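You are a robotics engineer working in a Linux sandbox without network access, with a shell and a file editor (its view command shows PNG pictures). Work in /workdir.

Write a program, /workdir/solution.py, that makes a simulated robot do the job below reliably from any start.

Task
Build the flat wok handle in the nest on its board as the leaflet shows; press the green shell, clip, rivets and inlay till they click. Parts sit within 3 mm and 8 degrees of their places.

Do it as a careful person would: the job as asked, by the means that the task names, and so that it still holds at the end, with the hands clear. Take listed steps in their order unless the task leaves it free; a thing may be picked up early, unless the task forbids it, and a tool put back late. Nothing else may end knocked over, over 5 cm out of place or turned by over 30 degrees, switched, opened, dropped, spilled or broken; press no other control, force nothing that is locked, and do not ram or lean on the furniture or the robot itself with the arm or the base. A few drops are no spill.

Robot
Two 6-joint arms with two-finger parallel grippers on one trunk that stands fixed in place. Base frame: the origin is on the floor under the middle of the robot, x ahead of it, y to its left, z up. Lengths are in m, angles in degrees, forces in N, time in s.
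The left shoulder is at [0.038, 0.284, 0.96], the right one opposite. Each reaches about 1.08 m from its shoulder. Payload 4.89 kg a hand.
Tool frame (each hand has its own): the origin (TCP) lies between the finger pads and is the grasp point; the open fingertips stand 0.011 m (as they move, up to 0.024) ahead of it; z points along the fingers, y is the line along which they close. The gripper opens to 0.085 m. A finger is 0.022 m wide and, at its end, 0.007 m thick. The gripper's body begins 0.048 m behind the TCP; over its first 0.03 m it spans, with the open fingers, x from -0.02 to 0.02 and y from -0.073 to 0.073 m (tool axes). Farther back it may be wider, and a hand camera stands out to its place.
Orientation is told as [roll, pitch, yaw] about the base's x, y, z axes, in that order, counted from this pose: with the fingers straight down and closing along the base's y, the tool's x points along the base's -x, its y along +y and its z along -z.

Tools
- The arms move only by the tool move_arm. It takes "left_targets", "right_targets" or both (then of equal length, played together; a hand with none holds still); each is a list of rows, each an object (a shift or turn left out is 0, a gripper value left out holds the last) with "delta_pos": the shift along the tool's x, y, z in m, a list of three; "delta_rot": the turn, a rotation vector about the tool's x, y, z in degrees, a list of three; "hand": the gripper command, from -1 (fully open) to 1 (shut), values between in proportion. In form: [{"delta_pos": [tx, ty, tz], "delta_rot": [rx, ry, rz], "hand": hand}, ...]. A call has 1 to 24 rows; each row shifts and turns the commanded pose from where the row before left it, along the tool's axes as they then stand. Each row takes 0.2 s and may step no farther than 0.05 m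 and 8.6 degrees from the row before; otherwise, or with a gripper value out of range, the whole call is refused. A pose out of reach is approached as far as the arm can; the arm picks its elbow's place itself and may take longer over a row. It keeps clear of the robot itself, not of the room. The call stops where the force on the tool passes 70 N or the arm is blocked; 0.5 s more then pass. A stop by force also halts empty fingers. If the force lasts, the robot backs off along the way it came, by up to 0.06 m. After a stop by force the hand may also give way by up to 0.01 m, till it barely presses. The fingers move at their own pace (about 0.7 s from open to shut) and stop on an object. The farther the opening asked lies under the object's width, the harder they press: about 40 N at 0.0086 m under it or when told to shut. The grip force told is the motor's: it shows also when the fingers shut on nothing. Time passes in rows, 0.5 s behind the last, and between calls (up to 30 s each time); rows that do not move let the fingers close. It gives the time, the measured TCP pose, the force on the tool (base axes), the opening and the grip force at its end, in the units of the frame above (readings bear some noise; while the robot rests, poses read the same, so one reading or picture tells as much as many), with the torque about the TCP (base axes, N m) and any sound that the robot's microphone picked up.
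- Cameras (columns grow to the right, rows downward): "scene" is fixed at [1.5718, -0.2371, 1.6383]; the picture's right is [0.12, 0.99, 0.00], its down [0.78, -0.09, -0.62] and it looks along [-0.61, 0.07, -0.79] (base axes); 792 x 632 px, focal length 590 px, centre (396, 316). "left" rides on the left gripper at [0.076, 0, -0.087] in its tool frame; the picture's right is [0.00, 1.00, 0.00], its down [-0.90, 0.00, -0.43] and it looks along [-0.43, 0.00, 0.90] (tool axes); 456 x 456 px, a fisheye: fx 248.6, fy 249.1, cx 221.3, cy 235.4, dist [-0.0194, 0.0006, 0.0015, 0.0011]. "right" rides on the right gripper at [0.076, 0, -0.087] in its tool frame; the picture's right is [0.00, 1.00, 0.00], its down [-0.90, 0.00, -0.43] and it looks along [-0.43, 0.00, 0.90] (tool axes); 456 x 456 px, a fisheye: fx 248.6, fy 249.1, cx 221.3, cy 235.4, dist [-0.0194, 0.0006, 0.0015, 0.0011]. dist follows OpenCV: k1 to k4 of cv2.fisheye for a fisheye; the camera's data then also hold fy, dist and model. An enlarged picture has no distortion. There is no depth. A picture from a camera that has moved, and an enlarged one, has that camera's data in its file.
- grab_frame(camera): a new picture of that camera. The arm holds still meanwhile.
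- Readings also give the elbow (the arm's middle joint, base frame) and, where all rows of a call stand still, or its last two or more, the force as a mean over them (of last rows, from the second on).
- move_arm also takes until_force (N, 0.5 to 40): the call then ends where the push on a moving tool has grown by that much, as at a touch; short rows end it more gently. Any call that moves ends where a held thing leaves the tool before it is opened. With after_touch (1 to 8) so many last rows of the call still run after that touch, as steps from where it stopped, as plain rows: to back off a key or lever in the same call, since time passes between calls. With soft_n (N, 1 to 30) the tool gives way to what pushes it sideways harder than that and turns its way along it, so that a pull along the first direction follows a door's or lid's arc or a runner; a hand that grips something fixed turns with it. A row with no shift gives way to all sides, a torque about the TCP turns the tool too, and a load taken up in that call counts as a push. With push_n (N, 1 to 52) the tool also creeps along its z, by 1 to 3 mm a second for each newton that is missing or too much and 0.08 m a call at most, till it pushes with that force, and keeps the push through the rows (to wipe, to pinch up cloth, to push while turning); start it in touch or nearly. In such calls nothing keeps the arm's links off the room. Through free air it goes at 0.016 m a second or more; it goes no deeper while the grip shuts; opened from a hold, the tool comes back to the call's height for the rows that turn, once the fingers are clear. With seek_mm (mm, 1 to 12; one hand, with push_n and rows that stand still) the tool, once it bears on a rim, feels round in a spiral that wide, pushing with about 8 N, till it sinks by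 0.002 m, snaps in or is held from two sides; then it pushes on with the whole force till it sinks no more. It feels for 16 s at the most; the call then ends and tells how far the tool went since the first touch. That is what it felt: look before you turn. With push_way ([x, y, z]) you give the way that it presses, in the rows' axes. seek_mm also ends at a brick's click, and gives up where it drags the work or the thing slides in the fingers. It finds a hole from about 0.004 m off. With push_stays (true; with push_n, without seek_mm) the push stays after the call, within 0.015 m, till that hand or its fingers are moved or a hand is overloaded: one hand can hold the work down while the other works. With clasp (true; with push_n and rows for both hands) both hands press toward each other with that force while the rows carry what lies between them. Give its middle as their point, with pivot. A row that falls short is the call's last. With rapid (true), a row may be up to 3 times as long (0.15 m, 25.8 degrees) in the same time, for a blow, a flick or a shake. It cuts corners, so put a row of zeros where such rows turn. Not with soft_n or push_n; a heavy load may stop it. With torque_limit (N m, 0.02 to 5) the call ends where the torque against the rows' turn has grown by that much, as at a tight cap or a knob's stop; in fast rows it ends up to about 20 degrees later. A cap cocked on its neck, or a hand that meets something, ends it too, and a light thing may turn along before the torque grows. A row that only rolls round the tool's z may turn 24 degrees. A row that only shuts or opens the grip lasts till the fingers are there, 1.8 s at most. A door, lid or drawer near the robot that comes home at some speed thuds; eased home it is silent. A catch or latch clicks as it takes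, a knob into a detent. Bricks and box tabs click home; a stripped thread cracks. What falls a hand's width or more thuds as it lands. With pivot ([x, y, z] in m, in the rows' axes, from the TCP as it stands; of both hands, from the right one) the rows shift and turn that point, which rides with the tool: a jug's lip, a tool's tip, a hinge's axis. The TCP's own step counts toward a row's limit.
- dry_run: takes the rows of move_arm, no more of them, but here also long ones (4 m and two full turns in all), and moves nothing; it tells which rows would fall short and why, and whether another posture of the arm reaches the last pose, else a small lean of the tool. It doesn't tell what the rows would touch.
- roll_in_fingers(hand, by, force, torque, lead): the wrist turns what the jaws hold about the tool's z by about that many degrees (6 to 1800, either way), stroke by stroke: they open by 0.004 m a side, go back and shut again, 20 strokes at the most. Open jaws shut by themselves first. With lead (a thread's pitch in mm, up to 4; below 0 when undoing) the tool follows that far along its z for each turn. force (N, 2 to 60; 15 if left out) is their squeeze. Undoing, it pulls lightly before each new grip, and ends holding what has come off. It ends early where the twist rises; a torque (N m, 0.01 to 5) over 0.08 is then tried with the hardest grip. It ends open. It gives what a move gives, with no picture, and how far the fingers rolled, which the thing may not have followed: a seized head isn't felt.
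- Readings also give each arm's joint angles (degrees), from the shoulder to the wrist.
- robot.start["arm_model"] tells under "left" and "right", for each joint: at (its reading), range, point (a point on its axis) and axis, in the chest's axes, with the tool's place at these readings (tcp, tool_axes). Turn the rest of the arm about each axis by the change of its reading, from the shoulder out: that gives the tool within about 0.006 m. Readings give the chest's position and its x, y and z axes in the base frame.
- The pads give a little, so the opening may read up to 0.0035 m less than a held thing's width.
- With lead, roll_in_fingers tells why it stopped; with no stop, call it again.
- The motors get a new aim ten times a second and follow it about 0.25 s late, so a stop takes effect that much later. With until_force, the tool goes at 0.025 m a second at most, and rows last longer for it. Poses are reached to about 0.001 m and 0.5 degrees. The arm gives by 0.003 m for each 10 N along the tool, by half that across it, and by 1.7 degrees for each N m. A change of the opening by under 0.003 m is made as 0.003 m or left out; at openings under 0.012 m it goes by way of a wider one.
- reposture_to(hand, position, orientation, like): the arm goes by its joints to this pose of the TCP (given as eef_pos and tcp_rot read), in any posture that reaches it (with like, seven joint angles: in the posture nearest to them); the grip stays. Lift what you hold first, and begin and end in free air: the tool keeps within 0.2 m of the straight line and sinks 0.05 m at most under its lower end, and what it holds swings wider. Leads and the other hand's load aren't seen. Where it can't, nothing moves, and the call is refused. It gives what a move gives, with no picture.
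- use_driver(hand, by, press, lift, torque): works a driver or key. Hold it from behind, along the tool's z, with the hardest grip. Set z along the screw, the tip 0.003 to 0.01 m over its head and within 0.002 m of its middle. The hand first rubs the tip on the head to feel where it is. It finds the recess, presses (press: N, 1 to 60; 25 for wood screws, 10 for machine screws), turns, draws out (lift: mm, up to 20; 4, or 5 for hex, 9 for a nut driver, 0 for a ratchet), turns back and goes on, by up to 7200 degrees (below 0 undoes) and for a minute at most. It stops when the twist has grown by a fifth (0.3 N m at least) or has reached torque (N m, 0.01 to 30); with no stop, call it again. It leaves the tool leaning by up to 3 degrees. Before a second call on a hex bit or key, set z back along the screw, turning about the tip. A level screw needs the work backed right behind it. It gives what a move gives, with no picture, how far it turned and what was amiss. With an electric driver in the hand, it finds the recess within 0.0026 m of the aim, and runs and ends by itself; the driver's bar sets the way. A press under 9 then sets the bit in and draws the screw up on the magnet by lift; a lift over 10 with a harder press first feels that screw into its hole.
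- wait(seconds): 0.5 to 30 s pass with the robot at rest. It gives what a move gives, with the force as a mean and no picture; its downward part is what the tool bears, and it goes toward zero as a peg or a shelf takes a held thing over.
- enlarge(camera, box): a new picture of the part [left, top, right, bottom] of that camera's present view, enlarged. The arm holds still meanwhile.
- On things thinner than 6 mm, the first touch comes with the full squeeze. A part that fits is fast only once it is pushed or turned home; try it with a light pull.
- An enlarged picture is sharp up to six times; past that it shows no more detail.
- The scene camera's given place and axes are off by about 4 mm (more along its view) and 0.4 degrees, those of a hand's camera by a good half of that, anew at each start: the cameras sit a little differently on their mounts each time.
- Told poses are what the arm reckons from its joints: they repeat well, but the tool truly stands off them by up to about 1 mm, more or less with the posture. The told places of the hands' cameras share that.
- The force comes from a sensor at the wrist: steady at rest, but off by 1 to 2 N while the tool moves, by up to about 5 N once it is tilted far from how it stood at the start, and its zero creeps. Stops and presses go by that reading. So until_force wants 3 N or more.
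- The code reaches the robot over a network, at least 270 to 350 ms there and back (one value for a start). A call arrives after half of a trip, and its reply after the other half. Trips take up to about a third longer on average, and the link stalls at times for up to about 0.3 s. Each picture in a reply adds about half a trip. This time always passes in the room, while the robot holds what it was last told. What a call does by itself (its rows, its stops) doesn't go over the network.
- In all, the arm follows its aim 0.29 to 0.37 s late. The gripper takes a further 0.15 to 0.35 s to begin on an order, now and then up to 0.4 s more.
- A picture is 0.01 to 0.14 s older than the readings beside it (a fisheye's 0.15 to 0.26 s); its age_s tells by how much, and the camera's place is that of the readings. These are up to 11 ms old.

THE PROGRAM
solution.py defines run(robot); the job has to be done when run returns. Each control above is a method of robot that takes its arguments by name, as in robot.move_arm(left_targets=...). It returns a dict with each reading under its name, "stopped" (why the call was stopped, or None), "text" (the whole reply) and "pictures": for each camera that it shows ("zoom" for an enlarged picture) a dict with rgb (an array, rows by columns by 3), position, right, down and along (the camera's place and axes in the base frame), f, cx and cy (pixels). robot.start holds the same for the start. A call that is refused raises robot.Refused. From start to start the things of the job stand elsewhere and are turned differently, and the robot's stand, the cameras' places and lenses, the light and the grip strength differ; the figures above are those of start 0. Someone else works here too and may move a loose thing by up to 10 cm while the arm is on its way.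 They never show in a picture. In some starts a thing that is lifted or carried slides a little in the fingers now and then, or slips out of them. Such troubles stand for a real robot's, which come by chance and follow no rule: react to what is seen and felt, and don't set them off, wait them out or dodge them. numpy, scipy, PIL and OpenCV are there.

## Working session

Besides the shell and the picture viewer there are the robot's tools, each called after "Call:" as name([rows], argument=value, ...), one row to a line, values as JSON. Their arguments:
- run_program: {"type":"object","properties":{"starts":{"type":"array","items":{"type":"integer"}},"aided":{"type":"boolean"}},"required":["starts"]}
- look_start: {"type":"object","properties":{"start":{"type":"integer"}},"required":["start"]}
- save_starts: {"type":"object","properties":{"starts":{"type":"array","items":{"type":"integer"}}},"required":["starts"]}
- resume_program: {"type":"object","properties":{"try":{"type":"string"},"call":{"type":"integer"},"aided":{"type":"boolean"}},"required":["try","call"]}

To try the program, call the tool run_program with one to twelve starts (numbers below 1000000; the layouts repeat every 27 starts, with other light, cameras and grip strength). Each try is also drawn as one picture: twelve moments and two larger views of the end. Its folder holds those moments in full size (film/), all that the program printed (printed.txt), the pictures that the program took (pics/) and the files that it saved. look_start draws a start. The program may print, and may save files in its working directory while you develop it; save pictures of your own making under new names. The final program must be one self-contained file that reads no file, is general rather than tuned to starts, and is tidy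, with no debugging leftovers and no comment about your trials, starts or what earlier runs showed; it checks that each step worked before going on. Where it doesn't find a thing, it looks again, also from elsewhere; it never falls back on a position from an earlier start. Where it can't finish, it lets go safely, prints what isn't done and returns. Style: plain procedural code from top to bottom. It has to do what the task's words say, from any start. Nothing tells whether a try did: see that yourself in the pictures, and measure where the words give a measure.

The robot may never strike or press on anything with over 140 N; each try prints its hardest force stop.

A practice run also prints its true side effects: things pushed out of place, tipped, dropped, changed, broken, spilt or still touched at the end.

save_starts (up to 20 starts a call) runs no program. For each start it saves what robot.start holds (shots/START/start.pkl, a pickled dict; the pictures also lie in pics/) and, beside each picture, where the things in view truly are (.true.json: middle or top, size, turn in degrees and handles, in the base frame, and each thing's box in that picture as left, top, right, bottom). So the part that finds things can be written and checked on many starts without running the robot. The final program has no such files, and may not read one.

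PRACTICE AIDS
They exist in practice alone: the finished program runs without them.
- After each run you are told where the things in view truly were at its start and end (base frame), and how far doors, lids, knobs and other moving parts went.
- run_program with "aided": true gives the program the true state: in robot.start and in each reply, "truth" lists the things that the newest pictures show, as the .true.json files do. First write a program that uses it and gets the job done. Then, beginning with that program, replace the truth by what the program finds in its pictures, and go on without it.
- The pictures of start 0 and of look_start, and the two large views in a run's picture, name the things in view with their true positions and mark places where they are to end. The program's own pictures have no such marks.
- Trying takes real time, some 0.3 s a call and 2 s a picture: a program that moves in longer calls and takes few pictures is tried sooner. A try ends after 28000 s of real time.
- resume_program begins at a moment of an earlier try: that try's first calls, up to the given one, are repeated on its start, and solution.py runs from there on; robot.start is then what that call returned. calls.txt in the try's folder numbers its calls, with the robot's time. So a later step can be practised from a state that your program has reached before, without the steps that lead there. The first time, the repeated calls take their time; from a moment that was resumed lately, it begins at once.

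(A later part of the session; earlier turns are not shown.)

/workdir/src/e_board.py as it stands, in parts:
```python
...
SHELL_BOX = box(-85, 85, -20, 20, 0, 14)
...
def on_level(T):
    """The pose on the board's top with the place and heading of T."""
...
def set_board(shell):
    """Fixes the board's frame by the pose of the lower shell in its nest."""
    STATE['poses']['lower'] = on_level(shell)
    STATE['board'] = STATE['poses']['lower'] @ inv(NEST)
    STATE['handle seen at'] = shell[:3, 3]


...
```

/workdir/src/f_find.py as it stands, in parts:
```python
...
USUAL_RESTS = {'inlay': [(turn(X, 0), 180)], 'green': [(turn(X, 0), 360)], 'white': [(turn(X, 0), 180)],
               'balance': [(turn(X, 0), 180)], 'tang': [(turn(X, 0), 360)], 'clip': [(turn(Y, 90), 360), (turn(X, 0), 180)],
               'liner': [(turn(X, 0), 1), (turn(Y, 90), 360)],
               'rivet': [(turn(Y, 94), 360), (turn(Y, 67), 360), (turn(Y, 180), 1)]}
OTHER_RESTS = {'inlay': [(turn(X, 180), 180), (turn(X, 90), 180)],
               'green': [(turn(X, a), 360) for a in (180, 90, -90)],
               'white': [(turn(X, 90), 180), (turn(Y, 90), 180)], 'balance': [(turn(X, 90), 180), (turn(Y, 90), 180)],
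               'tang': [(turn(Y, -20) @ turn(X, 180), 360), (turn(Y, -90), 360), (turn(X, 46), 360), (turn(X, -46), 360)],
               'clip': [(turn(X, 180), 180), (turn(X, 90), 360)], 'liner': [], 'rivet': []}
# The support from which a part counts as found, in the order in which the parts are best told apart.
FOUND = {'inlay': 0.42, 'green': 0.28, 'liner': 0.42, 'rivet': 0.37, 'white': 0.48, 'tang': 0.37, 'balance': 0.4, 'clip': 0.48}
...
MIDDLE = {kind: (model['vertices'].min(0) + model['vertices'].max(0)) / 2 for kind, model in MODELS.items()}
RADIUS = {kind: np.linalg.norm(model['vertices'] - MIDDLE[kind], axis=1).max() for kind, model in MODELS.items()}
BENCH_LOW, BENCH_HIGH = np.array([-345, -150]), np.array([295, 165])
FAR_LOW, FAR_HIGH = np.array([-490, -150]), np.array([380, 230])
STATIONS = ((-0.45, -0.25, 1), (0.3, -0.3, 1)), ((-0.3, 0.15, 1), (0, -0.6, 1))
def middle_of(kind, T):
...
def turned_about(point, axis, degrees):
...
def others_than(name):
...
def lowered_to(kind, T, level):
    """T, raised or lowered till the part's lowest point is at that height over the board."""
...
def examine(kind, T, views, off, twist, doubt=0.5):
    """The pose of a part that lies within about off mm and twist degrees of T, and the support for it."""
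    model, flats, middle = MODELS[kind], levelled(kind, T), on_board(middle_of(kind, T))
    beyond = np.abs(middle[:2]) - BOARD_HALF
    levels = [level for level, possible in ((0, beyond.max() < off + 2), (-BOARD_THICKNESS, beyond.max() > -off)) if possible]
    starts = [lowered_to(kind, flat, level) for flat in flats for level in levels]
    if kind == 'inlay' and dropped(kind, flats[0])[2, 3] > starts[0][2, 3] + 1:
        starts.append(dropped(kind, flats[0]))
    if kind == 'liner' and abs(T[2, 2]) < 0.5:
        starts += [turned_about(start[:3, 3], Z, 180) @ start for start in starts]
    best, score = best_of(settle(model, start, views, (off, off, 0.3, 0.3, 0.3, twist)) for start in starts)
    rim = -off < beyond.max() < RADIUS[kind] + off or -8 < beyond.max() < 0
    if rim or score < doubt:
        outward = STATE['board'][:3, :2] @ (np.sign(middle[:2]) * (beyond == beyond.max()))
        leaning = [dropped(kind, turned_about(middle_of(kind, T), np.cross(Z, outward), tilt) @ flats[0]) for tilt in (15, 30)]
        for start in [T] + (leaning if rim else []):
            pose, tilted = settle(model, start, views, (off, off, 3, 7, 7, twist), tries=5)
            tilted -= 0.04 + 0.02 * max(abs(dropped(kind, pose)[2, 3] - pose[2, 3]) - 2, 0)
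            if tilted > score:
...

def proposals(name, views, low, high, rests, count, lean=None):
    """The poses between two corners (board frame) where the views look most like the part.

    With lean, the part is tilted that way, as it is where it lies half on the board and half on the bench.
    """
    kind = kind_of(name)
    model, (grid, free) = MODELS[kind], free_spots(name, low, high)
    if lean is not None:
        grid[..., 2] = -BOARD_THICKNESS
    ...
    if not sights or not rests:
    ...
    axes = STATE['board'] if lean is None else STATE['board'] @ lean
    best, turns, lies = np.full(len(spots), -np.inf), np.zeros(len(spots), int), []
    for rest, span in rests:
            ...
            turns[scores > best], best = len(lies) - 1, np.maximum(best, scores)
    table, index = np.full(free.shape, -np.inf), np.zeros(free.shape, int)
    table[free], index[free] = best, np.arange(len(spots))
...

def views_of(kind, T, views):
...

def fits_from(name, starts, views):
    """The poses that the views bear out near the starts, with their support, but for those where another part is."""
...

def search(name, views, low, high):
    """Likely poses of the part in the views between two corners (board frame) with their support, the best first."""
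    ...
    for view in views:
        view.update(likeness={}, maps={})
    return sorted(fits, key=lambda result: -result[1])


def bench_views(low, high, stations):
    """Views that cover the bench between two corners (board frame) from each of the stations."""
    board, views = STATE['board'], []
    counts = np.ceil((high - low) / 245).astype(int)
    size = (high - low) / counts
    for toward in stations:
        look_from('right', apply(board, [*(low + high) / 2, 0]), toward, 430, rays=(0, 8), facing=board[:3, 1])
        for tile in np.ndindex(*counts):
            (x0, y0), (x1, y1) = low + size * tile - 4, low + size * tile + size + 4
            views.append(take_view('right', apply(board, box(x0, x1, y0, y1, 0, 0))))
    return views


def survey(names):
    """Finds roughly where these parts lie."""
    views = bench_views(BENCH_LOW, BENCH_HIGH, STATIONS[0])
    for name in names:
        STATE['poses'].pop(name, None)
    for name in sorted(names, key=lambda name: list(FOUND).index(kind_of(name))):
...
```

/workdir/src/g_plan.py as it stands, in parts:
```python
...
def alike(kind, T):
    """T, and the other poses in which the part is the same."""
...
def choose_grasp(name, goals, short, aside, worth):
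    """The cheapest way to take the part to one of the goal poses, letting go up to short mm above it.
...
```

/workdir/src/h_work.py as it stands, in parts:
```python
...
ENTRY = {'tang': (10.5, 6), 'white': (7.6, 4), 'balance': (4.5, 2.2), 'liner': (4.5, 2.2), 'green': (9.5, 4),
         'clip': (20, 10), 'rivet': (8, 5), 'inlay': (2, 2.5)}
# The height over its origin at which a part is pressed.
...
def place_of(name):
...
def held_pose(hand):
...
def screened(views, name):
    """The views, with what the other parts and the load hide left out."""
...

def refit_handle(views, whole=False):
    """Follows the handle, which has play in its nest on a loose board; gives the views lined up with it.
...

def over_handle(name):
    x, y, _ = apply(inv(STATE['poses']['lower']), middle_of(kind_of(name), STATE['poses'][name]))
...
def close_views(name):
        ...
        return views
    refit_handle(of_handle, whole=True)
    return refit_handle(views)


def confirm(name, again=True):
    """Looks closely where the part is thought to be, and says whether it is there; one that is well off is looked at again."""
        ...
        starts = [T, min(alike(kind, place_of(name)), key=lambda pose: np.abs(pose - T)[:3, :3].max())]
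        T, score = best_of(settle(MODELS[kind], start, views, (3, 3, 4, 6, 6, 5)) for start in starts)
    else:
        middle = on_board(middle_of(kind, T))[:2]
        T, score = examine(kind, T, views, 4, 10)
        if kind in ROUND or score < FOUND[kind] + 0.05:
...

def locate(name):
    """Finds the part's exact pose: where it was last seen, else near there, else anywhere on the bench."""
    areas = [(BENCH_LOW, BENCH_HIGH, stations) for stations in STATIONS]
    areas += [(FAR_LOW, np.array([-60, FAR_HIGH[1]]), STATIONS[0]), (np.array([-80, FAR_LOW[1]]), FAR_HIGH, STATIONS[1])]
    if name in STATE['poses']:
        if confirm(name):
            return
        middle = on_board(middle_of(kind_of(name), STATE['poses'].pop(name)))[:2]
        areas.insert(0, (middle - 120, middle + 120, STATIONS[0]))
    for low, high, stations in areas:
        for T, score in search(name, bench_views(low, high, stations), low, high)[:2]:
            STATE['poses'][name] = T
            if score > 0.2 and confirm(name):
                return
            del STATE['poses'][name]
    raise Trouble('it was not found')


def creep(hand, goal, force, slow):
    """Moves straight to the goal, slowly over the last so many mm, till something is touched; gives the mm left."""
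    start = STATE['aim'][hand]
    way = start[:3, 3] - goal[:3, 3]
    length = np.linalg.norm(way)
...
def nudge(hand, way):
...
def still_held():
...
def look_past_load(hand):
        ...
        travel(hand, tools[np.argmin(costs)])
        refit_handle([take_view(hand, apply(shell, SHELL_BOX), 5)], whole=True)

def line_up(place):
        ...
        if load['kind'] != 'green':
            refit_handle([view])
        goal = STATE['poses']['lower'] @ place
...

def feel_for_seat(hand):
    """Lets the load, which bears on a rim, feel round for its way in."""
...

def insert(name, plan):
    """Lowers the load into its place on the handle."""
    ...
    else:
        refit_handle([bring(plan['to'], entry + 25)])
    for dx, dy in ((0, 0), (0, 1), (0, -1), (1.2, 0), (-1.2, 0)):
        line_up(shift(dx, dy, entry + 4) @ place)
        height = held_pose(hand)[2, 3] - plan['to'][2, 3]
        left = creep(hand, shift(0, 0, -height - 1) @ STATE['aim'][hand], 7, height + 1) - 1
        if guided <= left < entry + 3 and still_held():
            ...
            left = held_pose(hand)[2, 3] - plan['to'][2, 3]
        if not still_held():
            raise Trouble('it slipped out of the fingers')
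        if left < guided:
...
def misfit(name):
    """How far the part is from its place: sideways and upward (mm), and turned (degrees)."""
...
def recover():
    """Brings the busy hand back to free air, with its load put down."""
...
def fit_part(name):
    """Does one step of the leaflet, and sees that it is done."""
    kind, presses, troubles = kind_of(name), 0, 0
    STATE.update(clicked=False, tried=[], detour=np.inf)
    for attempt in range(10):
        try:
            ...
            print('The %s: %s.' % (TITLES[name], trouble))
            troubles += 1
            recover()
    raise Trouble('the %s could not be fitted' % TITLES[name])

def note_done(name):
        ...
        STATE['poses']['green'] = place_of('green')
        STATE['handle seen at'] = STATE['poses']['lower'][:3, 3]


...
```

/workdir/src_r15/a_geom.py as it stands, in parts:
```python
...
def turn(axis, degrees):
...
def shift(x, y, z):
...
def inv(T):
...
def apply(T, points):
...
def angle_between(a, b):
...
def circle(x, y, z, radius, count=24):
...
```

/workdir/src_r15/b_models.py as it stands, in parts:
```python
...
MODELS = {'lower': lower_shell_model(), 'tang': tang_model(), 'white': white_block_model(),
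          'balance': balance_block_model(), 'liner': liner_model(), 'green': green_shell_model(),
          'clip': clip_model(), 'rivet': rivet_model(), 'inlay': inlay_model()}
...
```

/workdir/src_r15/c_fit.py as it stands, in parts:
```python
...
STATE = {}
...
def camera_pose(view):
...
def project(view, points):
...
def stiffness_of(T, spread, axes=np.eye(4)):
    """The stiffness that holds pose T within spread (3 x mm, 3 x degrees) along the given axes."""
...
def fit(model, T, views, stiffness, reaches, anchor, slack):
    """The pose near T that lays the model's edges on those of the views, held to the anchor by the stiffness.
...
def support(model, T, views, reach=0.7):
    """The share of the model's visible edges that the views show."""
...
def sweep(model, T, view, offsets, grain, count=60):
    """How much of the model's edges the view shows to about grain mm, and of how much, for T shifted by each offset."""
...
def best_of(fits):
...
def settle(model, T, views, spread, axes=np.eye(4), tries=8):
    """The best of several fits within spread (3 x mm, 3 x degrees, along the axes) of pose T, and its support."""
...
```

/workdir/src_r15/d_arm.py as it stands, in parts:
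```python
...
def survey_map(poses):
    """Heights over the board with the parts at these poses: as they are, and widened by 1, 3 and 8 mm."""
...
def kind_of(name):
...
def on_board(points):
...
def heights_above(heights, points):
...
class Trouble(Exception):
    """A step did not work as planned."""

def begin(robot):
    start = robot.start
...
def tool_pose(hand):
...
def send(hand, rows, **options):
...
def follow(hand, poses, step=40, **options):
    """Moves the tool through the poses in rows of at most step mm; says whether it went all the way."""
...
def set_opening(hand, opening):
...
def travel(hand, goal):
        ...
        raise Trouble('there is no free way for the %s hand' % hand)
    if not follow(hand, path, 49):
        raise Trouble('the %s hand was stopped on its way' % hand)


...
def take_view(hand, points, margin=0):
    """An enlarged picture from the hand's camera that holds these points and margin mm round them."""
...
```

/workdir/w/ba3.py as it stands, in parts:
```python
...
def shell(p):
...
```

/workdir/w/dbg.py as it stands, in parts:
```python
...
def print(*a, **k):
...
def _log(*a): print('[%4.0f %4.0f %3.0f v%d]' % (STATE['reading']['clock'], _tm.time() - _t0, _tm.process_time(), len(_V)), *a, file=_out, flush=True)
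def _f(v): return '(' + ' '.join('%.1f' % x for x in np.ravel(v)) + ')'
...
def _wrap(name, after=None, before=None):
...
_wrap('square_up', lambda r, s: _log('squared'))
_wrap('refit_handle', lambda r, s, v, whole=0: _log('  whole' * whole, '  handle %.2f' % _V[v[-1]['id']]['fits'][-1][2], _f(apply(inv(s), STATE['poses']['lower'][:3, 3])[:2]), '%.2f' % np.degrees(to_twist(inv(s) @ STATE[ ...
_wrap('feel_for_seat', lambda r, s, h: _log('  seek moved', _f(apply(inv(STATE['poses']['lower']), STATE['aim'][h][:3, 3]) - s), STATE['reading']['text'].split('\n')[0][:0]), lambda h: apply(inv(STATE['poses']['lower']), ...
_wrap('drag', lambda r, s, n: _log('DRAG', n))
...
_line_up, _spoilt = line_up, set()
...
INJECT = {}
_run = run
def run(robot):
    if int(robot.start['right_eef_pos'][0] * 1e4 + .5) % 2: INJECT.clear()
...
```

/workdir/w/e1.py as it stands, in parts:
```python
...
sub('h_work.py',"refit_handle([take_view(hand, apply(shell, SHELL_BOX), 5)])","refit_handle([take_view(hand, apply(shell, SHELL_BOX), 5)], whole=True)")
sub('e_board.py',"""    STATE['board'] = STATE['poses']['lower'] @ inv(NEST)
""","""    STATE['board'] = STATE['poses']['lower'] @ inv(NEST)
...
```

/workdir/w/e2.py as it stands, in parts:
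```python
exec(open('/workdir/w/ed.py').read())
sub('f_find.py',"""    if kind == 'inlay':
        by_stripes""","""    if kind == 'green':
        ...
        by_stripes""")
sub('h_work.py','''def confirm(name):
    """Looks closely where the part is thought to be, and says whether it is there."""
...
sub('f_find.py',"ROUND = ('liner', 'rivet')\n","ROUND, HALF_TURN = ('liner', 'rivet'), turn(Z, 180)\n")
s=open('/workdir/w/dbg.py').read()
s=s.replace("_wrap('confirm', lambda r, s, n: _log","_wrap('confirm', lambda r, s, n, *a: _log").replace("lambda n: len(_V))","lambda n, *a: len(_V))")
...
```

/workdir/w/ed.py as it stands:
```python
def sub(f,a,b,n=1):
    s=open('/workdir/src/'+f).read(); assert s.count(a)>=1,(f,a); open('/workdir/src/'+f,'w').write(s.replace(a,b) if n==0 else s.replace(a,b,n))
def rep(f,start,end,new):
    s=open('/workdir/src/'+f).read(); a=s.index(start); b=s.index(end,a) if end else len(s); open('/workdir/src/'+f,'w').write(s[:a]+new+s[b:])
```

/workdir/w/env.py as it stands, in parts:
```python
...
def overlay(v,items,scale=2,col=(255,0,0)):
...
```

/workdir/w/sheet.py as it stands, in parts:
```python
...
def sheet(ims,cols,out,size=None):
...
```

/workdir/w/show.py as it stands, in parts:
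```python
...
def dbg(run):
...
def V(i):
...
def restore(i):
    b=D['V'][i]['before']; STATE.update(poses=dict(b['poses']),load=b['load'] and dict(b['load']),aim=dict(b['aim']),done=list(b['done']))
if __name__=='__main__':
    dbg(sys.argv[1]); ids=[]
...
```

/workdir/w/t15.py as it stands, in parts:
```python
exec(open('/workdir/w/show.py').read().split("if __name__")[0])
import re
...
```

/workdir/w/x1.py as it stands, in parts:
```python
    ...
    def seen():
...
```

View /workdir/w/a.png

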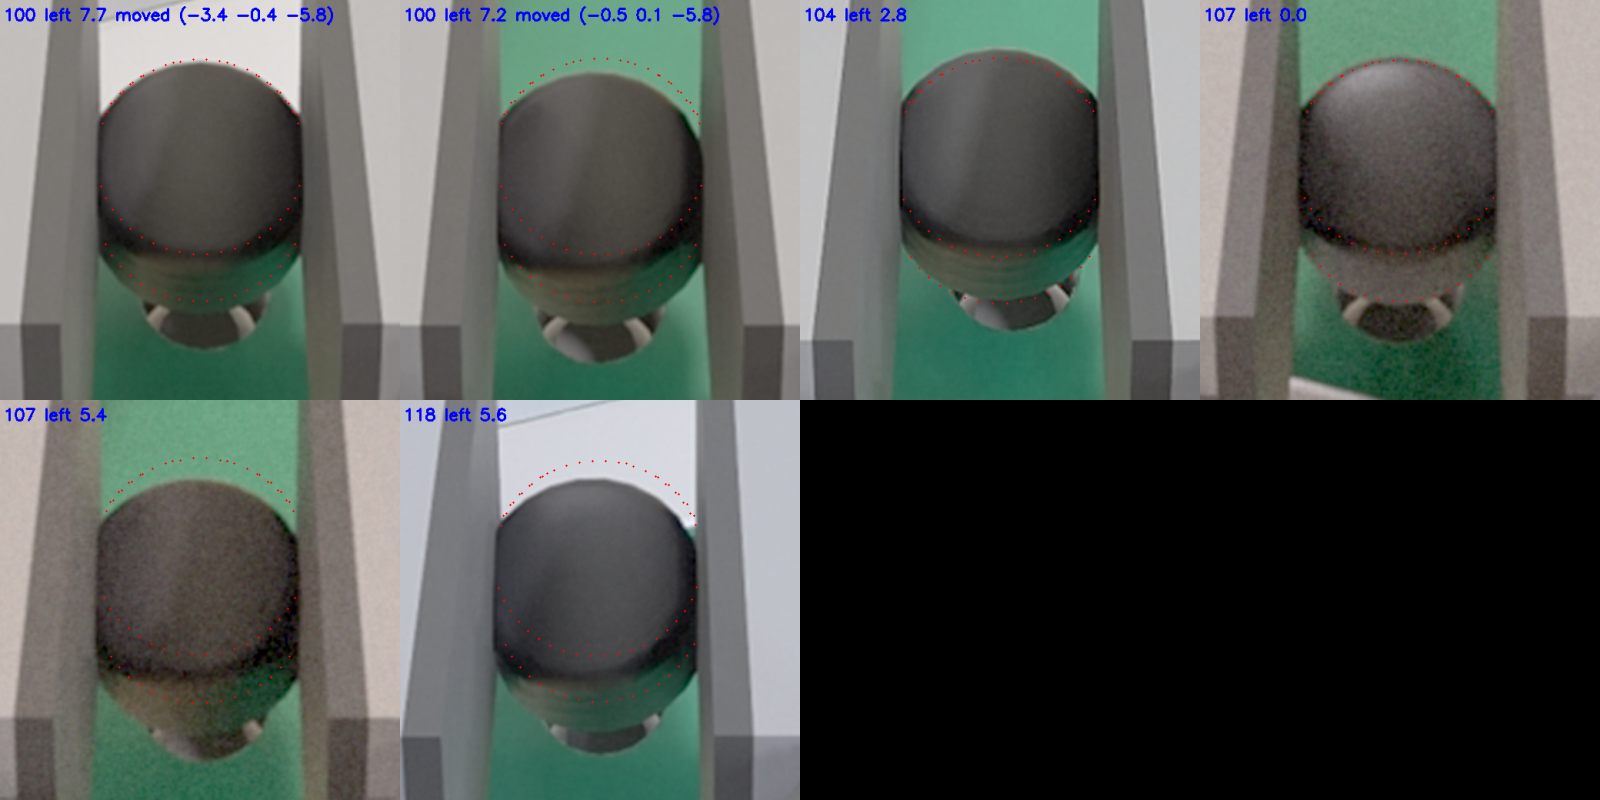

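```bash
cd /workdir; grep -B2 -A4 "left the tool" runs/017_start202/log.txt | cut -c1-150| sed -E 's/^\[ *([0-9]+) +[0-9]+ +[0-9]+ (v[0-9]+)\]/\1 \2/'; grep -B1 -A8 SLID runs/017_start202/log.txt | cut -c1-120| sed -E 's/^\[ *([0-9]+) +[0-9]+ +[0-9]+ (v[0-9]+)\]/\1 \2/'; grep -B5 -A8 DRAG runs/017_start110/log.txt | cut -c1-150
```

```text
223 v43   creep left 0.0 F (-0.4 -0.3 0.8) gap 40.3
226 v43   picked gap 27.1 seen 0.73 off (-1.2 0.3 -0.2)
229 v43     > {} stopped in row 8 (right hand): the held thing left the tool; [] F (-0.9 -0.4 0.3)
229 v0 !! The balance block: the right hand was stopped on its way.
237 v45 confirm balance False 0.25 (1.7 15.3 6.4) tilt 0
252 v49 confirm balance True 0.51 (-38.3 31.1 6.9) tilt 0
252 v49 plan balance 2 0 right cost 2.1 w 27+7.0/7.0 lean 0>0 grip (-0.0 0.0 22.3)
--
441 v78   creep left 0.0 F (2.8 0.3 1.7) gap 54.8
444 v78   picked gap 40.9 seen 0.88 off (-0.1 -0.1 0.1)
446 v78     > {} stopped in row 8 (right hand): the held thing left the tool; [] F (2.6 0.9 1.2)
446 v0 !! The steel neck clip: the right hand was stopped on its way.
455 v80 confirm clip True 0.66 (-174.7 -11.2 10.9) tilt 180
455 v80 plan clip 16 0 right cost 11.2 w 41+7.0/7.0 lean 60>30 grip (-0.0 0.0 23.8)
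470 v81   creep left 0.0 F (3.4 0.6 1.1) gap 54.8
474 v81   picked gap 40.9 seen 0.79 off (0.1 -0.2 -0.1)
478 v81     > {} stopped in row 15 (right hand): the held thing left the tool [] F (2.0 0.3 0.8)
478 v0 !! The steel neck clip: the right hand was stopped on its way.
490 v93 survey {'lower': '(126.1 -44.3 0.0)', 'tang': '(62.9 -43.9 3.6)', 'white': '(75.2 -43.9 12.8)', 'balance': '(132.9 -44.5 10.0)', '
508 v95 confirm clip False 0.40 (-96.4 -3.2 4.5) tilt 90
525 v99 confirm clip True 0.80 (-134.3 6.8 4.9) tilt 90
--
537 v100   creep left 0.0 F (0.1 -0.7 0.9) gap 54.5
540 v100   picked gap 40.9 seen 0.80 off (0.2 -0.1 -0.1)
543 v100     > {} stopped in row 11 (right hand): the held thing left the tool [] F (-0.6 0.0 0.9)
543 v0 !! The steel neck clip: the right hand was stopped on its way.
559 v104 confirm clip True 0.80 (-91.5 4.6 4.9) tilt 90
559 v104 confirm clip True 0.81 (-91.5 4.6 4.9) tilt 90
559 v104 plan clip 16 0 right cost 1.3 w 41+7.0/7.0 lean 0>0 grip (0.0 0.0 18.8)
182 v34   picked gap 22.8 seen 0.94 off (-0.2 -0.1 0.0)
186 v35   load (6.3 7.9) moved (0.8 0.0 3.1) (-0.0 0.1 -0.0) SLID
186 v35    handle 0.57 (0.3 -0.3) -0.14
189 v36   load (8.0 8.0) moved (-0.0 0.0 -0.0) (0.0 0.0 0.0) 
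189 v36    handle 0.60 (-0.2 0.1) -0.06
193 v36   creep left 0.0 F (-1.0 -0.6 2.8) gap 22.8
202 v40   whole   handle 0.52 (0.8 0.4) -0.11
202 v40    handle 0.49 (-0.2 -0.4) 0.00
202 v40 confirm white True 0.67 misfit (0.6 0.0 0.9)(0.6 0.1 0.0)
202 v40 DONE white
--
370 v70   whole   handle 0.48 (-0.3 0.6) -0.07
374 v71   load (6.1 6.8) moved (0.8 0.0 1.5) (0.1 -0.4 -0.1) SLID
379 v71   creep left 0.0 F (-0.2 -0.1 3.2) gap 36.0
387 v73 confirm green True 0.57 misfit (0.5 0.9 0.4)(0.4 -0.1 0.9)
397 v73   creep left 0.0 F (-0.2 -0.6 2.1) gap 50.5
403 v73 squared
410 v73     > {'until_force': 4} stopped in row 10 (right hand): touch; the commanded pose no [] F (-0.4 -0.
410 v73   creep left 4.2 F (-0.4 -0.2 1.6) gap 0.0
412 v73     > {'push_n': 24} None ['heard: snap'] F (-2.2 -1.3 24.7)
413 v73 press green True
[ 491 1623  99 v92] DONE clip
[ 500 1640 101 v94] confirm rivet 1 True 0.68 (-261.4 59.7 -3.7) tilt 67
[ 535 1749 168 v94]     > {'until_force': 3} stopped in row 10 (right hand): touch; the commanded pose no [] F (0.0 0.7 0.7)
[ 535 1749 168 v94]   creep left 2.5 F (0.0 0.7 0.7) gap 0.0
[ 538 1755 168 v94]     push 4 (590.3 200.2 786.0) F (0.2 1.4 4.1)
[ 539 1757 168 v94] DRAG rivet 1
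[ 544 1771 170 v96] confirm rivet 1 True 0.67 (-266.7 54.2 -2.6) tilt 94
[ 544 1785 181 v96] plan rivet 1 16 0 right cost 15.6 w 7+2.2/7.0 lean 29>3 grip (-13.9 -0.0 18.6)
[ 544 1807 202 v96] plan rivet 1 32 0 right cost 5.5 w 15+7.0/7.0 lean 4>4 grip (6.0 0.7 20.9)
[ 587 1870 204 v97]   creep left 0.0 F (0.0 0.5 0.9) gap 28.8
[ 590 1876 204 v97]   picked gap 15.7 seen 0.77 off (-0.6 0.4 0.1)
[ 594 1889 205 v98]   load (5.1 5.3) moved (-1.0 -0.1 -0.0) (-0.0 -0.0 0.1) 
[ 599 1900 205 v98]   creep left 0.0 F (-0.9 0.8 3.3) gap 15.7
[ 608 1934 207 v100] confirm rivet 1 True 0.59 (-13.3 -6.2 6.5) tilt 94
```

```bash
cd /workdir; cat > w/t16.py <<'EOF'
exec(open('/workdir/w/show.py').read().split("if __name__")[0])
ims=[]; m=MODELS['liner']
for d in sorted(glob.glob('/workdir/runs/01[567]_*')):
    r=d.split('/')[-1]; dbg(r)
    ids=[i for i,o in enumerate(D['V']) if o['by']=='pick_up' and any(f[0]=='liner' for f in o['fits'])]
    i=ids[0]; restore(i); T=STATE['poses']['liner']; out=[]
    for vs in ([V(i-2),V(i-1)],[V(i)]):
        out.append('%.2f/%.2f'%tuple(settle(m,S,vs,(1.5,1.5,.5,.3,.3,2),tries=2)[1] for S in (T,T@turn(X,180))))
    print(r[9:],int(r[9:])%27,'%.0f'%angle_between(T[:3,2],Z),*out,end=' | ')
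    v=V(i); im=overlay(v,[],2); c=((project(v,T[:3,3])+.5)*2).astype(int); k=int(17*2*v['f']/np.linalg.norm(camera_pose(v)[:3,3]-T[:3,3])); im=im[max(c[1]-k,0):c[1]+k,max(c[0]-k,0):c[0]+k].copy(); im=cv2.resize(im,(220,220))
    cv2.putText(im,r[9:],(4,20),0,.6,(255,0,0),2); ims.append(im)
sheet(ims,7,'/workdir/w/a.png',220)
EOF
python w/t16.py
```

```text
56 2 0 0.79/0.69 0.77/0.70 | 57 3 0 0.78/0.68 0.60/0.56 | 58 4 0 0.74/0.64 0.55/0.52 | 59 5 0 0.75/0.68 0.63/0.55 | 63 9 0 0.75/0.66 0.59/0.53 | 65 11 0 0.79/0.70 0.76/0.69 | 67 13 0 0.78/0.70 0.68/0.58 | 74 20 0 0.79/0.71 0.76/0.68 | 79 25 90 0.74/0.67 0.83/0.73 | 100 19 0 0.77/0.67 0.57/0.55 | 102 21 0 0.76/0.69 0.74/0.67 | 103 22 0 0.77/0.69 0.56/0.53 | 93 12 0 0.70/0.64 0.51/0.48 | 95 14 0 0.79/0.70 0.69/0.63 | 96 15 0 0.76/0.66 0.58/0.53 | 97 16 0 0.74/0.67 0.76/0.66 | 98 17 0 0.74/0.66 0.74/0.67 | 99 18 0 0.78/0.69 0.76/0.70 | 104 23 0 0.79/0.71 0.81/0.73 | 105 24 0 0.79/0.71 0.75/0.68 | 107 26 0 0.75/0.63 0.89/0.78 | 110 2 0 0.76/0.68 0.58/0.53 | 118 10 0 0.76/0.67 0.58/0.56 | 140 5 0 0.73/0.66 0.67/0.58 | 201 12 0 0.74/0.67 0.58/0.56 | 202 13 0 0.78/0.70 0.70/0.60 | 203 14 0 0.80/0.71 0.75/0.67 | 
```

View /workdir/w/a.png

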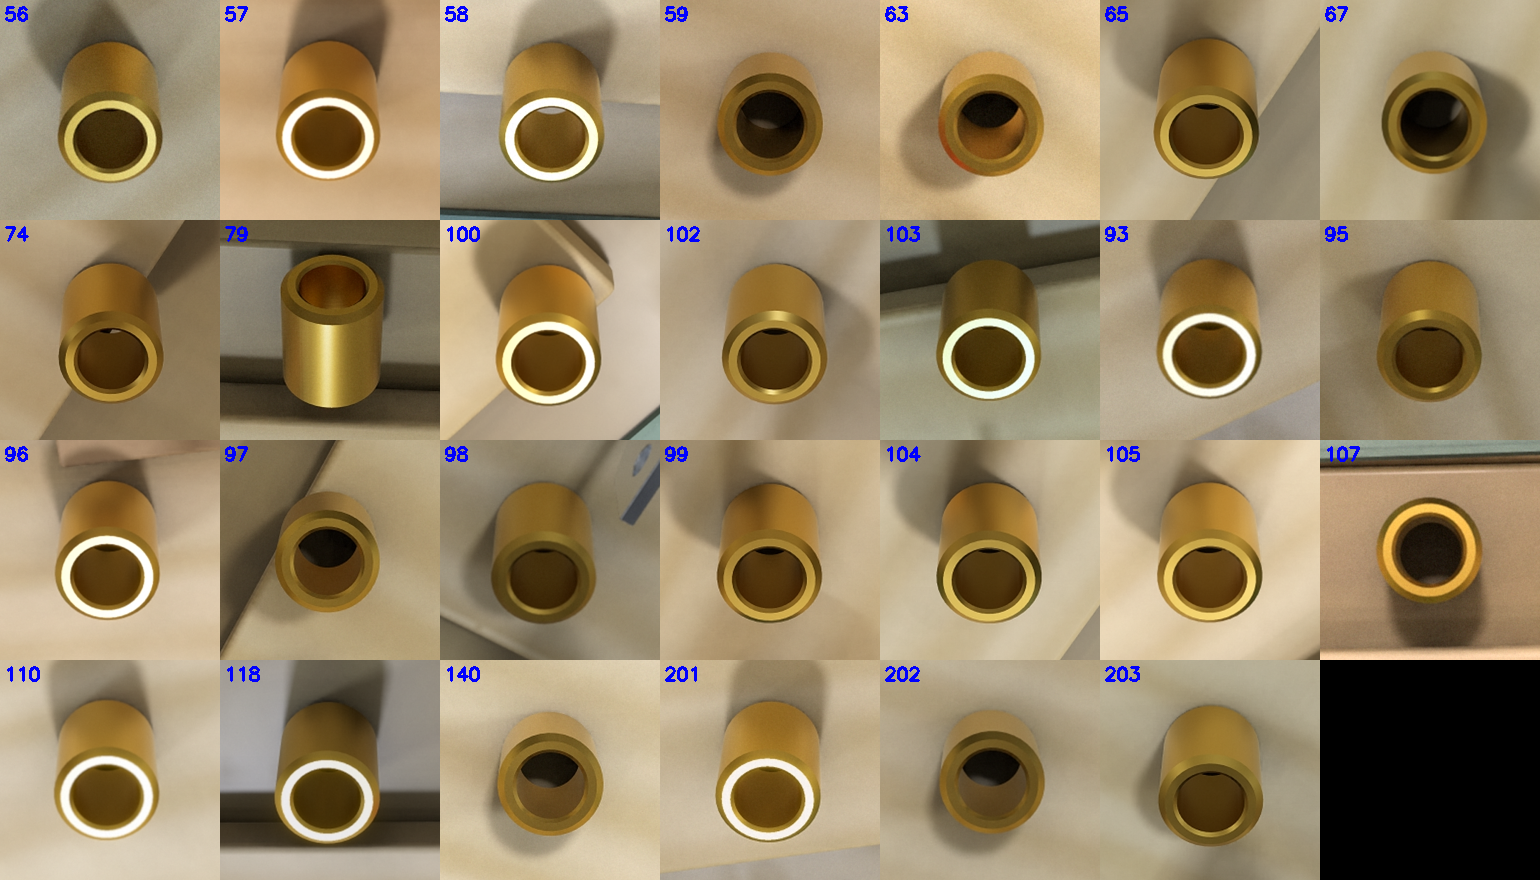

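```bash
cd /workdir; cat > w/e3.py <<'EOF'
exec(open('/workdir/w/ed.py').read())
sub('f_find.py',"'liner': [], 'rivet': []}","'liner': [(turn(X, 180), 1)], 'rivet': []}")
sub('f_find.py',"""    if kind == 'liner' and abs(T[2, 2]) < 0.5:
        starts += [turned_about(start[:3, 3], Z, 180) @ start for start in starts]
""","""    if kind == 'liner':
        starts += [start @ turn(X, 180) for start in starts]
""")
sub('f_find.py',"def proposals(name",'''def lies_of(kind, rests):
    """The part's poses in these rests at all headings, with its middle at the origin."""
    return [turn(Z, heading) @ rest @ shift(*-MIDDLE[kind])
            for rest, span in rests for heading in np.arange(0, span, min(300 / RADIUS[kind], 20))]


def sweep_score(kind, sums):
    return sums[0] / (sums[1] + 2 * RADIUS[kind])


def proposals(name''')
rep('f_find.py',"    best, turns, lies = np.full","    table, index =","""    lies = [shift(*-axes[:3, 3]) @ lowered_to(kind, axes @ lie, 0) for lie in lies_of(kind, rests)]
    best, turns = np.full(len(spots), -np.inf), np.zeros(len(spots), int)
    for i, lie in enumerate(lies):
        sums = np.zeros((2, len(spots)))
        for view, inside in sights:
            centre = spots[inside].mean(0)
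            sums[:, inside] += sweep(model, shift(*centre) @ lie, view, spots[inside] - centre, 1.8, 40)
        scores = np.where(coloured, sweep_score(kind, sums), -np.inf)
        turns[scores > best], best = i, np.maximum(best, scores)
""")
rep('f_find.py',"def fits_from(name","def search(name",'''def ranked(name, fits):
    """The fits with the best first, but for those where another part is."""
    taken = [middle_of(kind_of(other), T) for other, T in others_than(name).items()]
    fits = [(T, score) for T, score in fits if np.linalg.norm(taken - middle_of(kind_of(name), T), axis=1).min() > 9]
    return sorted(fits, key=lambda result: -result[1])


def fits_from(name, starts, views):
    kind = kind_of(name)
    return ranked(name, [examine(kind, T, views_of(kind, T, views), 3, 10, 0.3) for T in starts])


''')
sub('f_find.py',"""        view.update(likeness={}, maps={})
    return sorted(fits, key=lambda result: -result[1])
""",'''        view.update(likeness={}, maps={})
    return ranked(name, fits)


def search_handle(name):
    """Likely poses of a part that has fallen onto the handle or leans on it, with their support, the best first."""
    kind, handle, views = kind_of(name), STATE['poses']['lower'], []
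    for toward in ((-0.3, -0.3, 1), (0.3, 0.1, 1)):
        look_from('right', handle[:3, 3], toward, 240)
        views.append(take_view('right', apply(handle, SHELL_BOX), 35))
    model, heights = MODELS[kind], survey_map(others_than(name))['exact']
    offsets = np.mgrid[-111:100:3, -36:37:3, :1].reshape(3, -1).T @ handle[:3, :3].T
    tilts = [turn(X, angle) for angle in (-50, -25, 0, 25, 50)] + [turn(Y, angle) for angle in (-25, 25)]
    guesses, points = [], model['edges'][::len(model['edges']) // 50, :3]
    for tilt, lie in product(tilts, lies_of(kind, USUAL_RESTS[kind] + OTHER_RESTS[kind])):
        T = handle @ shift(0, 0, 25) @ tilt @ lie
        resting = offsets - heights_above(heights, offsets[:, None] + apply(T, points)).min(1)[:, None] * Z
        scores = sweep_score(kind, sum(sweep(model, T, view, resting, 1.8, 40) for view in views))
        guesses.append((shift(*resting[np.argmax(scores)]) @ T, scores.max()))
    fits = [settle(model, T, views, (3, 3, 4, 14, 14, 10)) for T, _ in ranked(name, guesses)[:10]]
    return ranked(name, [(T, score) for T, score in fits if heights_above(heights, apply(T, points)).min() > -4])
''')
rep('h_work.py','def refit_handle(views, whole=False):','def over_handle', '''def refit_handle(views, play):
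    """Finds the handle within about play mm, as it is loose in its nest; gives the views lined up with it."""
    base = 'green' if 'green' in STATE['done'] else 'lower'
    model, old, clear = MODELS[base], STATE['poses'][base], screened(views, base)
    spread = np.array([play, max(play, 1.5), 0.1, 0.1, 0.1, max(play / 4, 0.6)])
    T, score = settle(model, old, clear, spread, tries=int(3 + play))
    if score < 0.2:
        return views
    T, mended = fit(model, T, clear, stiffness_of(T, spread), (1, 0.7, 0.5), old, 0.5 if len(views) > 1 else 0.01)
    move = on_level(T) @ inv(on_level(old))
    for name in ['lower'] + STATE['done']:
        STATE['poses'][name] = move @ STATE['poses'][name]
    return [dict(view, told=lined_up['told']) for view, lined_up in zip(views, mended)]


''')
sub('h_work.py',"""    refit_handle(of_handle, whole=True)
    return refit_handle(views)""","""    refit_handle(of_handle, 6)
    return refit_handle(views, 0.7)""")
sub('h_work.py',"5)], whole=True)","5)], 6)")
sub('h_work.py',"refit_handle([view])","refit_handle([view], 0.7)")
sub('h_work.py',"refit_handle([bring(plan['to'], entry + 25)])","refit_handle([bring(plan['to'], entry + 25)], 1.5)")
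sub('e_board.py',"    STATE['handle seen at'] = shell[:3, 3]\n","")
sub('h_work.py',"        STATE['handle seen at'] = STATE['poses']['lower'][:3, 3]\n","")
sub('h_work.py',"""        T, score = best_of(settle(MODELS[kind], start, views, (3, 3, 4, 6, 6, 5)) for start in starts)
""","""        T, score = best_of(settle(MODELS[kind], start, views, (3, 3, 4, 6, 6, 5)) for start in starts)
        if score < FOUND[kind] + 0.05:
            T, score = best_of([(T, score + 0.03), toppled(kind, expected, views)])
""")
sub('h_work.py',"def confirm(name",'''def toppled(kind, T, views):
    """The best fit of a part that has tipped over from pose T about its foot, and its support."""
    foot = apply(T, MODELS[kind]['vertices'][:, 2].min() * Z)
    starts = [shift(0, 0, 2) @ turned_about(foot, axis, 28) @ T for axis in circle(0, 0, 0, 1, 8)]
    return best_of(settle(MODELS[kind], start, views, (3, 3, 4, 12, 12, 5)) for start in starts)


def confirm(name''')
rep('h_work.py','def locate(name):','def creep', '''def locate(name):
    """Finds the part's exact pose: where it was last seen, else near there, on the handle or anywhere on the bench."""
    areas = [(BENCH_LOW, BENCH_HIGH, stations) for stations in STATIONS]
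    areas += [(FAR_LOW, np.array([-60, FAR_HIGH[1]]), STATIONS[0]), (np.array([-80, FAR_LOW[1]]), FAR_HIGH, STATIONS[1])]
    areas.insert(1, 'handle')
    if name in STATE['poses']:
        if confirm(name):
            return
        on_handle = over_handle(name)
        middle = on_board(middle_of(kind_of(name), STATE['poses'].pop(name)))[:2]
        areas = [(middle - 120, middle + 120, STATIONS[0])] + ['handle'] * on_handle + areas
    for area in areas:
        fits = search_handle(name) if area == 'handle' else search(name, bench_views(*area), *area[:2])
        for T, score in fits[:2]:
            STATE['poses'][name] = T
            if score > 0.2 and confirm(name):
                return
            del STATE['poses'][name]
    raise Missing('it was not found')


''')
sub('d_arm.py','''def begin(robot):''','''class Missing(Trouble):
    """A part is nowhere to be seen."""


def begin(robot):''')
sub('h_work.py',"'rivet': (8, 5)","'rivet': (8, 3)")
rep('h_work.py','def feel_for_seat(hand):','def insert', '''def lower_load(hand, level):
    """Lowers the load till it touches, 1 mm under that level at most; gives how far above the level it is."""
    height = held_pose(hand)[2, 3] - level
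    return creep(hand, shift(0, 0, -height - 1) @ STATE['aim'][hand], 7, height + 1) - 1


def feel_for_seat(hand, level):
    """Lets the load, which bears on a rim, feel round for its way in; gives how far above the level it ends."""
    before = held_pose(hand)[2, 3] - level
    send(hand, [{}] * 2, push_n=9, seek_mm=3, push_way=(-STATE['aim'][hand][2, :3]).tolist())
    STATE['aim'][hand] = tool_pose(hand)
    left = held_pose(hand)[2, 3] - level
    return lower_load(hand, level) if 2.5 < left < before - 5 else left


''')
rep('h_work.py',"        height = held_pose(hand)[2, 3] - plan['to'][2, 3]\n","        if not still_held():\n            raise Trouble('it slipped","""        left = lower_load(hand, plan['to'][2, 3])
        if guided <= left < entry + 3 and still_held():
            left = feel_for_seat(hand, plan['to'][2, 3])
""")
sub('h_work.py',"kind, presses, troubles = kind_of(name), 0, 0","kind, presses, troubles, misses = kind_of(name), 0, 0, 0")
sub('h_work.py',"for attempt in range(10):","for attempt in range(16):")
sub('h_work.py',"""            troubles += 1
            recover()
""","""            troubles, misses = troubles + 1, misses + isinstance(trouble, Missing)
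            recover()
            if misses == 3:
                break
""")
sub('d_arm.py',"""    if not follow(hand, path, 49):
        raise Trouble('the %s hand was stopped on its way' % hand)""","""    if not follow(hand, path, 49):
        slipped = STATE['load'] is not None and STATE['load']['lost']
        raise Trouble('it slipped out of the fingers' if slipped else 'the %s hand was stopped on its way' % hand)""")
s=open('/workdir/w/dbg.py').read()
s=s.replace("lambda r, s, v, whole=0: _log('  whole' * whole,","lambda r, s, v, p: _log('  whole' * (p > 2),").replace("lambda v, whole=0:","lambda v, p:")
s=s.replace("_wrap('feel_for_seat', lambda r, s, h: _log(","_wrap('feel_for_seat', lambda r, s, h, l: _log(").replace("lambda h: apply(inv","lambda h, l: apply(inv")
s=s.replace("_run = run\n","""_wrap('search_handle', lambda r, s, n: _log('ON HANDLE', n, [(_f(apply(inv(STATE['poses']['lower']), middle_of(kind_of(n), T))), '%.0f' % angle_between(T[:3, 2], Z), '%.2f' % c) for T, c in r[:3]]))
_bring, _rng, DROPS = bring, np.random.default_rng(), 0.0
def bring(goal, height):
    view = _bring(goal, height)
    L = STATE['load']; n = L['name']
    if n != 'tang' and ('d', n) not in _spoilt and np.linalg.norm(goal[:3, 3] - place_of(n)[:3, 3]) < 3:
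        _spoilt.add(('d', n))
        if _rng.random() < DROPS:
            way = _rng.uniform(-1, 1, 3) * [25, 16, 0]; _log('DROP', n, _f(way))
            nudge(L['hand'], STATE['board'][:3, :3] @ way + 8 * Z); set_opening(L['hand'], L['width'] + 8); L['lost'] = True
            raise Trouble('dropped on purpose')
    return view
_run = run
""")
open('/workdir/w/dbg.py','w').write(s)
EOF
python w/e3.py; cat > w/t17.py <<'EOF'
exec(open('/workdir/w/show.py').read().split("if __name__")[0])
ims=[]
look_from=lambda *a,**k:0
for r,i,n in (('107',111,'rivet 2'),('107',118,'rivet 2'),('118',108,'rivet 1'),('118',115,'rivet 1'),('104',106,'rivet 1')):
    dbg('017_start'+r); restore(i); vs=[V(i),V(i+2)]; wide=[V(i+1),V(i+3)]; print([D['V'][k]['by'] for k in (i,i+3)],end=' ')
    refit_handle(wide,6); vs=screened(refit_handle(vs,.7),n); t=time.time()
    T,s=toppled('rivet',STATE['poses'][n],vs); STATE['poses'][n]=T; print(r,'%.2f'%s,np.array(misfit(n)),'%.1fs'%(time.time()-t))
    ims+=[overlay(v,[('rivet',T)],2) for v in vs]
    it=iter(wide); take_view=lambda *a: next(it); t=time.time(); del STATE['poses'][n]
    print('   ',[(apply(inv(STATE['poses']['lower']),T[:3,3]).round(),round(angle_between(T[:3,2],Z)),round(c,2)) for T,c in search_handle(n)[:3]],'%.1fs'%(time.time()-t))
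sheet([m[m.shape[0]//4:-m.shape[0]//4,m.shape[1]//4:-m.shape[1]//4] for m in ims],5,'/workdir/w/a.png',300)
EOF
python w/t17.py
```

```text
['close_views', 'close_views'] 107 0.58 [ 2.31  4.31 34.35] 1.3s
    [(array([-41.,   0.,  28.]), 37, np.float64(0.39)), (array([-41.,   0.,  28.]), 37, np.float64(0.38)), (array([-40.,   0.,  28.]), 39, np.float64(0.37))] 5.4s
['close_views', 'close_views'] 107 0.40 [ 2.84  6.02 49.66] 1.8s
    [(array([-35.,  -1.,  29.]), 52, np.float64(0.4)), (array([-35.,  -1.,  29.]), 53, np.float64(0.4)), (array([-35.,  -1.,  29.]), 52, np.float64(0.4))] 4.7s
['close_views', 'close_views'] 118 0.57 [ 2.8   5.35 37.67] 1.3s
    [(array([-67.,  -0.,  29.]), 41, np.float64(0.44)), (array([-67.,  -0.,  29.]), 41, np.float64(0.43)), (array([-67.,  -0.,  29.]), 41, np.float64(0.43))] 4.6s
['close_views', 'close_views'] 118 0.30 [ 2.69  2.63 29.26] 1.5s
    [(array([-64.,  -1.,  29.]), 78, np.float64(0.4)), (array([-64.,  -1.,  29.]), 78, np.float64(0.4)), (array([-64.,  -1.,  29.]), 78, np.float64(0.4))] 5.1s
['close_views', 'close_views'] 104 0.48 [0.87 1.32 8.29] 1.3s
    [(array([-64.,  -0.,  30.]), 175, np.float64(0.23)), (array([-64.,  -1.,  30.]), 154, np.float64(0.22)), (array([-63.,  -1.,  30.]), 165, np.float64(0.22))] 4.6s
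```

View /workdir/w/a.png

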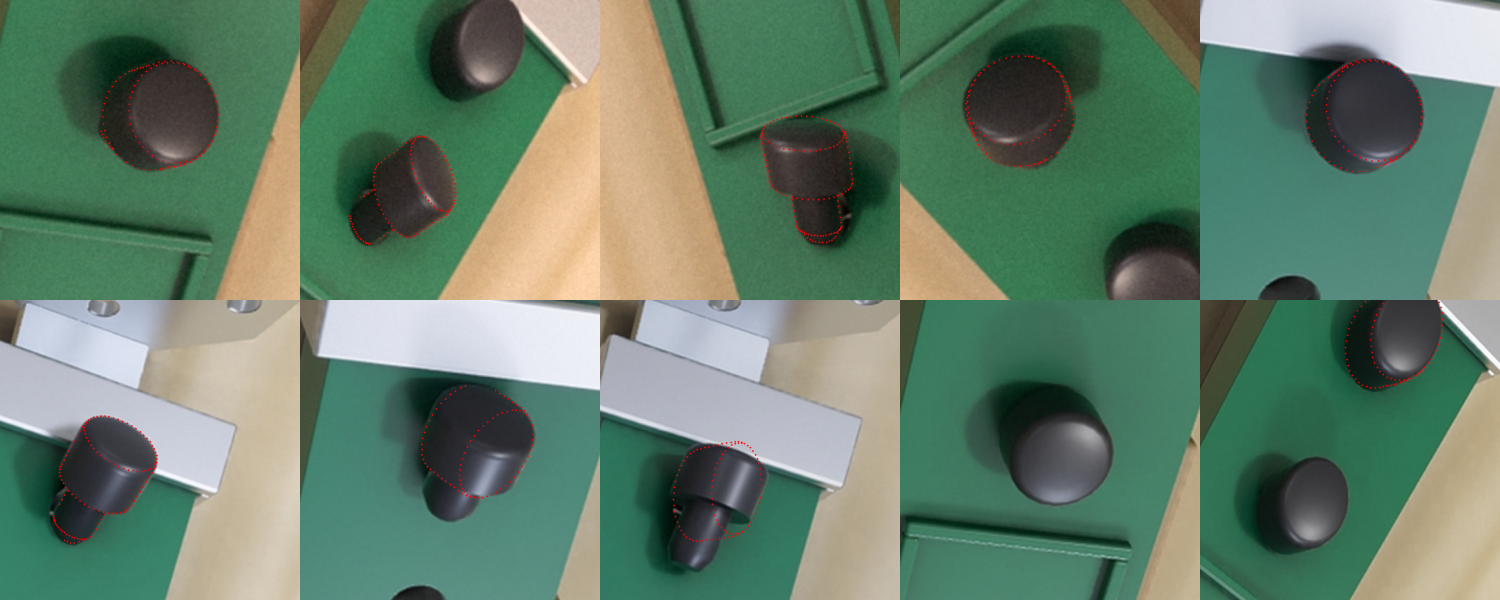

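```bash
cd /workdir; cat > w/e4.py <<'EOF'
exec(open('/workdir/w/ed.py').read())
rep('h_work.py','def toppled(','def confirm(name','')
sub('h_work.py',"T, score = best_of([(T, score + 0.03), toppled(kind, expected, views)])","T, score = best_of([(T, score + 0.03)] + search_handle(name, views))")
sub('f_find.py',"def search_handle(name):","def search_handle(name, views):")
sub('f_find.py',"""    kind, handle, views = kind_of(name), STATE['poses']['lower'], []
    for toward in ((-0.3, -0.3, 1), (0.3, 0.1, 1)):
        look_from('right', handle[:3, 3], toward, 240)
        views.append(take_view('right', apply(handle, SHELL_BOX), 35))
""","""    kind, handle = kind_of(name), STATE['poses']['lower']
""")
sub('f_find.py',"def survey(names):",'''def handle_views():
    handle, views = STATE['poses']['lower'], []
    for toward in ((-0.3, -0.3, 1), (0.3, 0.1, 1)):
        look_from('right', handle[:3, 3], toward, 240)
        views.append(take_view('right', apply(handle, SHELL_BOX), 35))
    return views


def survey(names):''')
sub('h_work.py',"""        fits = search_handle(name) if area == 'handle' else search(name, bench_views(*area), *area[:2])
""","""        if area == 'handle':
            fits = search_handle(name, handle_views())
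        else:
            fits = search(name, bench_views(*area), *area[:2])
""")
s=open('/workdir/w/dbg.py').read()
s=s.replace("_wrap('search_handle', lambda r, s, n:","_wrap('search_handle', lambda r, s, n, v:").replace("np.random.default_rng(), 0.0","np.random.default_rng(), 0.5")
open('/workdir/w/dbg.py','w').write(s)
EOF
python w/e4.py; cat > w/t17.py <<'EOF'
exec(open('/workdir/w/show.py').read().split("if __name__")[0])
for r,i,n in (('107',111,'rivet 2'),('107',118,'rivet 2'),('118',108,'rivet 1'),('118',115,'rivet 1')):
    dbg('017_start'+r); restore(i); vs=[V(i),V(i+2)]; wide=[V(i+1),V(i+3)]
    refit_handle(wide,6); close_views=lambda n: refit_handle(vs,.7); t=time.time()
    print(r,confirm(n),np.array(misfit(n)),'%.1fs'%(time.time()-t))
    STATE.update(tried=[],detour=np.inf,busy='right'); p=choose_grasp(n,alike('rivet',place_of(n)),3,0,35)
    print(p and (p['cost'],p['hand'],p['width'],angle_between((p['from']@p['grip'])[:3,2],-Z),angle_between((p['to']@p['grip'])[:3,2],-Z)))
EOF
python w/t17.py; grep -h "confirm.*misfit" runs/01[67]*/log.txt | awk '{for(i=1;i<=NF;i++) if($i=="True"||$i=="False"){k=$(i-1); if(k=="1"||k=="2")k="rivet"; s=$(i+1); if(!(k in m)||s<m[k])m[k]=s; t[k]+=s; n[k]++}} END{for(k in m) print k,m[k],t[k]/n[k]}'; w/mk.sh w/dbg.py
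```

```text
107 True [ 2.22  4.46 35.39] 5.7s
(np.float64(1.7251701706022384), 'right', 12, np.float64(35.38707394635241), np.float64(0.00011459665254114654))
107 True [ 2.58  5.88 56.03] 6.1s
(np.float64(3.1589087314890314), 'right', 12, np.float64(6.03453518583898), np.float64(50.00000000004614))
118 True [ 2.66  5.67 40.37] 7.1s
(np.float64(2.304920863545702), 'right', 12, np.float64(5.369993183083563), np.float64(35.00000000012866))
118 True [ 1.35  6.01 77.55] 7.4s
(np.float64(9.166853065102593), 'right', 12, np.float64(2.5464663650913595), np.float64(74.9999999999557))
clip 0.62 0.695833
tang 0.57 0.676111
liner 0.52 0.596111
balance 0.64 0.71
white 0.62 0.694737
inlay 0.66 0.729375
rivet 0.19 0.477639
green 0.50 0.554722
1955 solution.py
```

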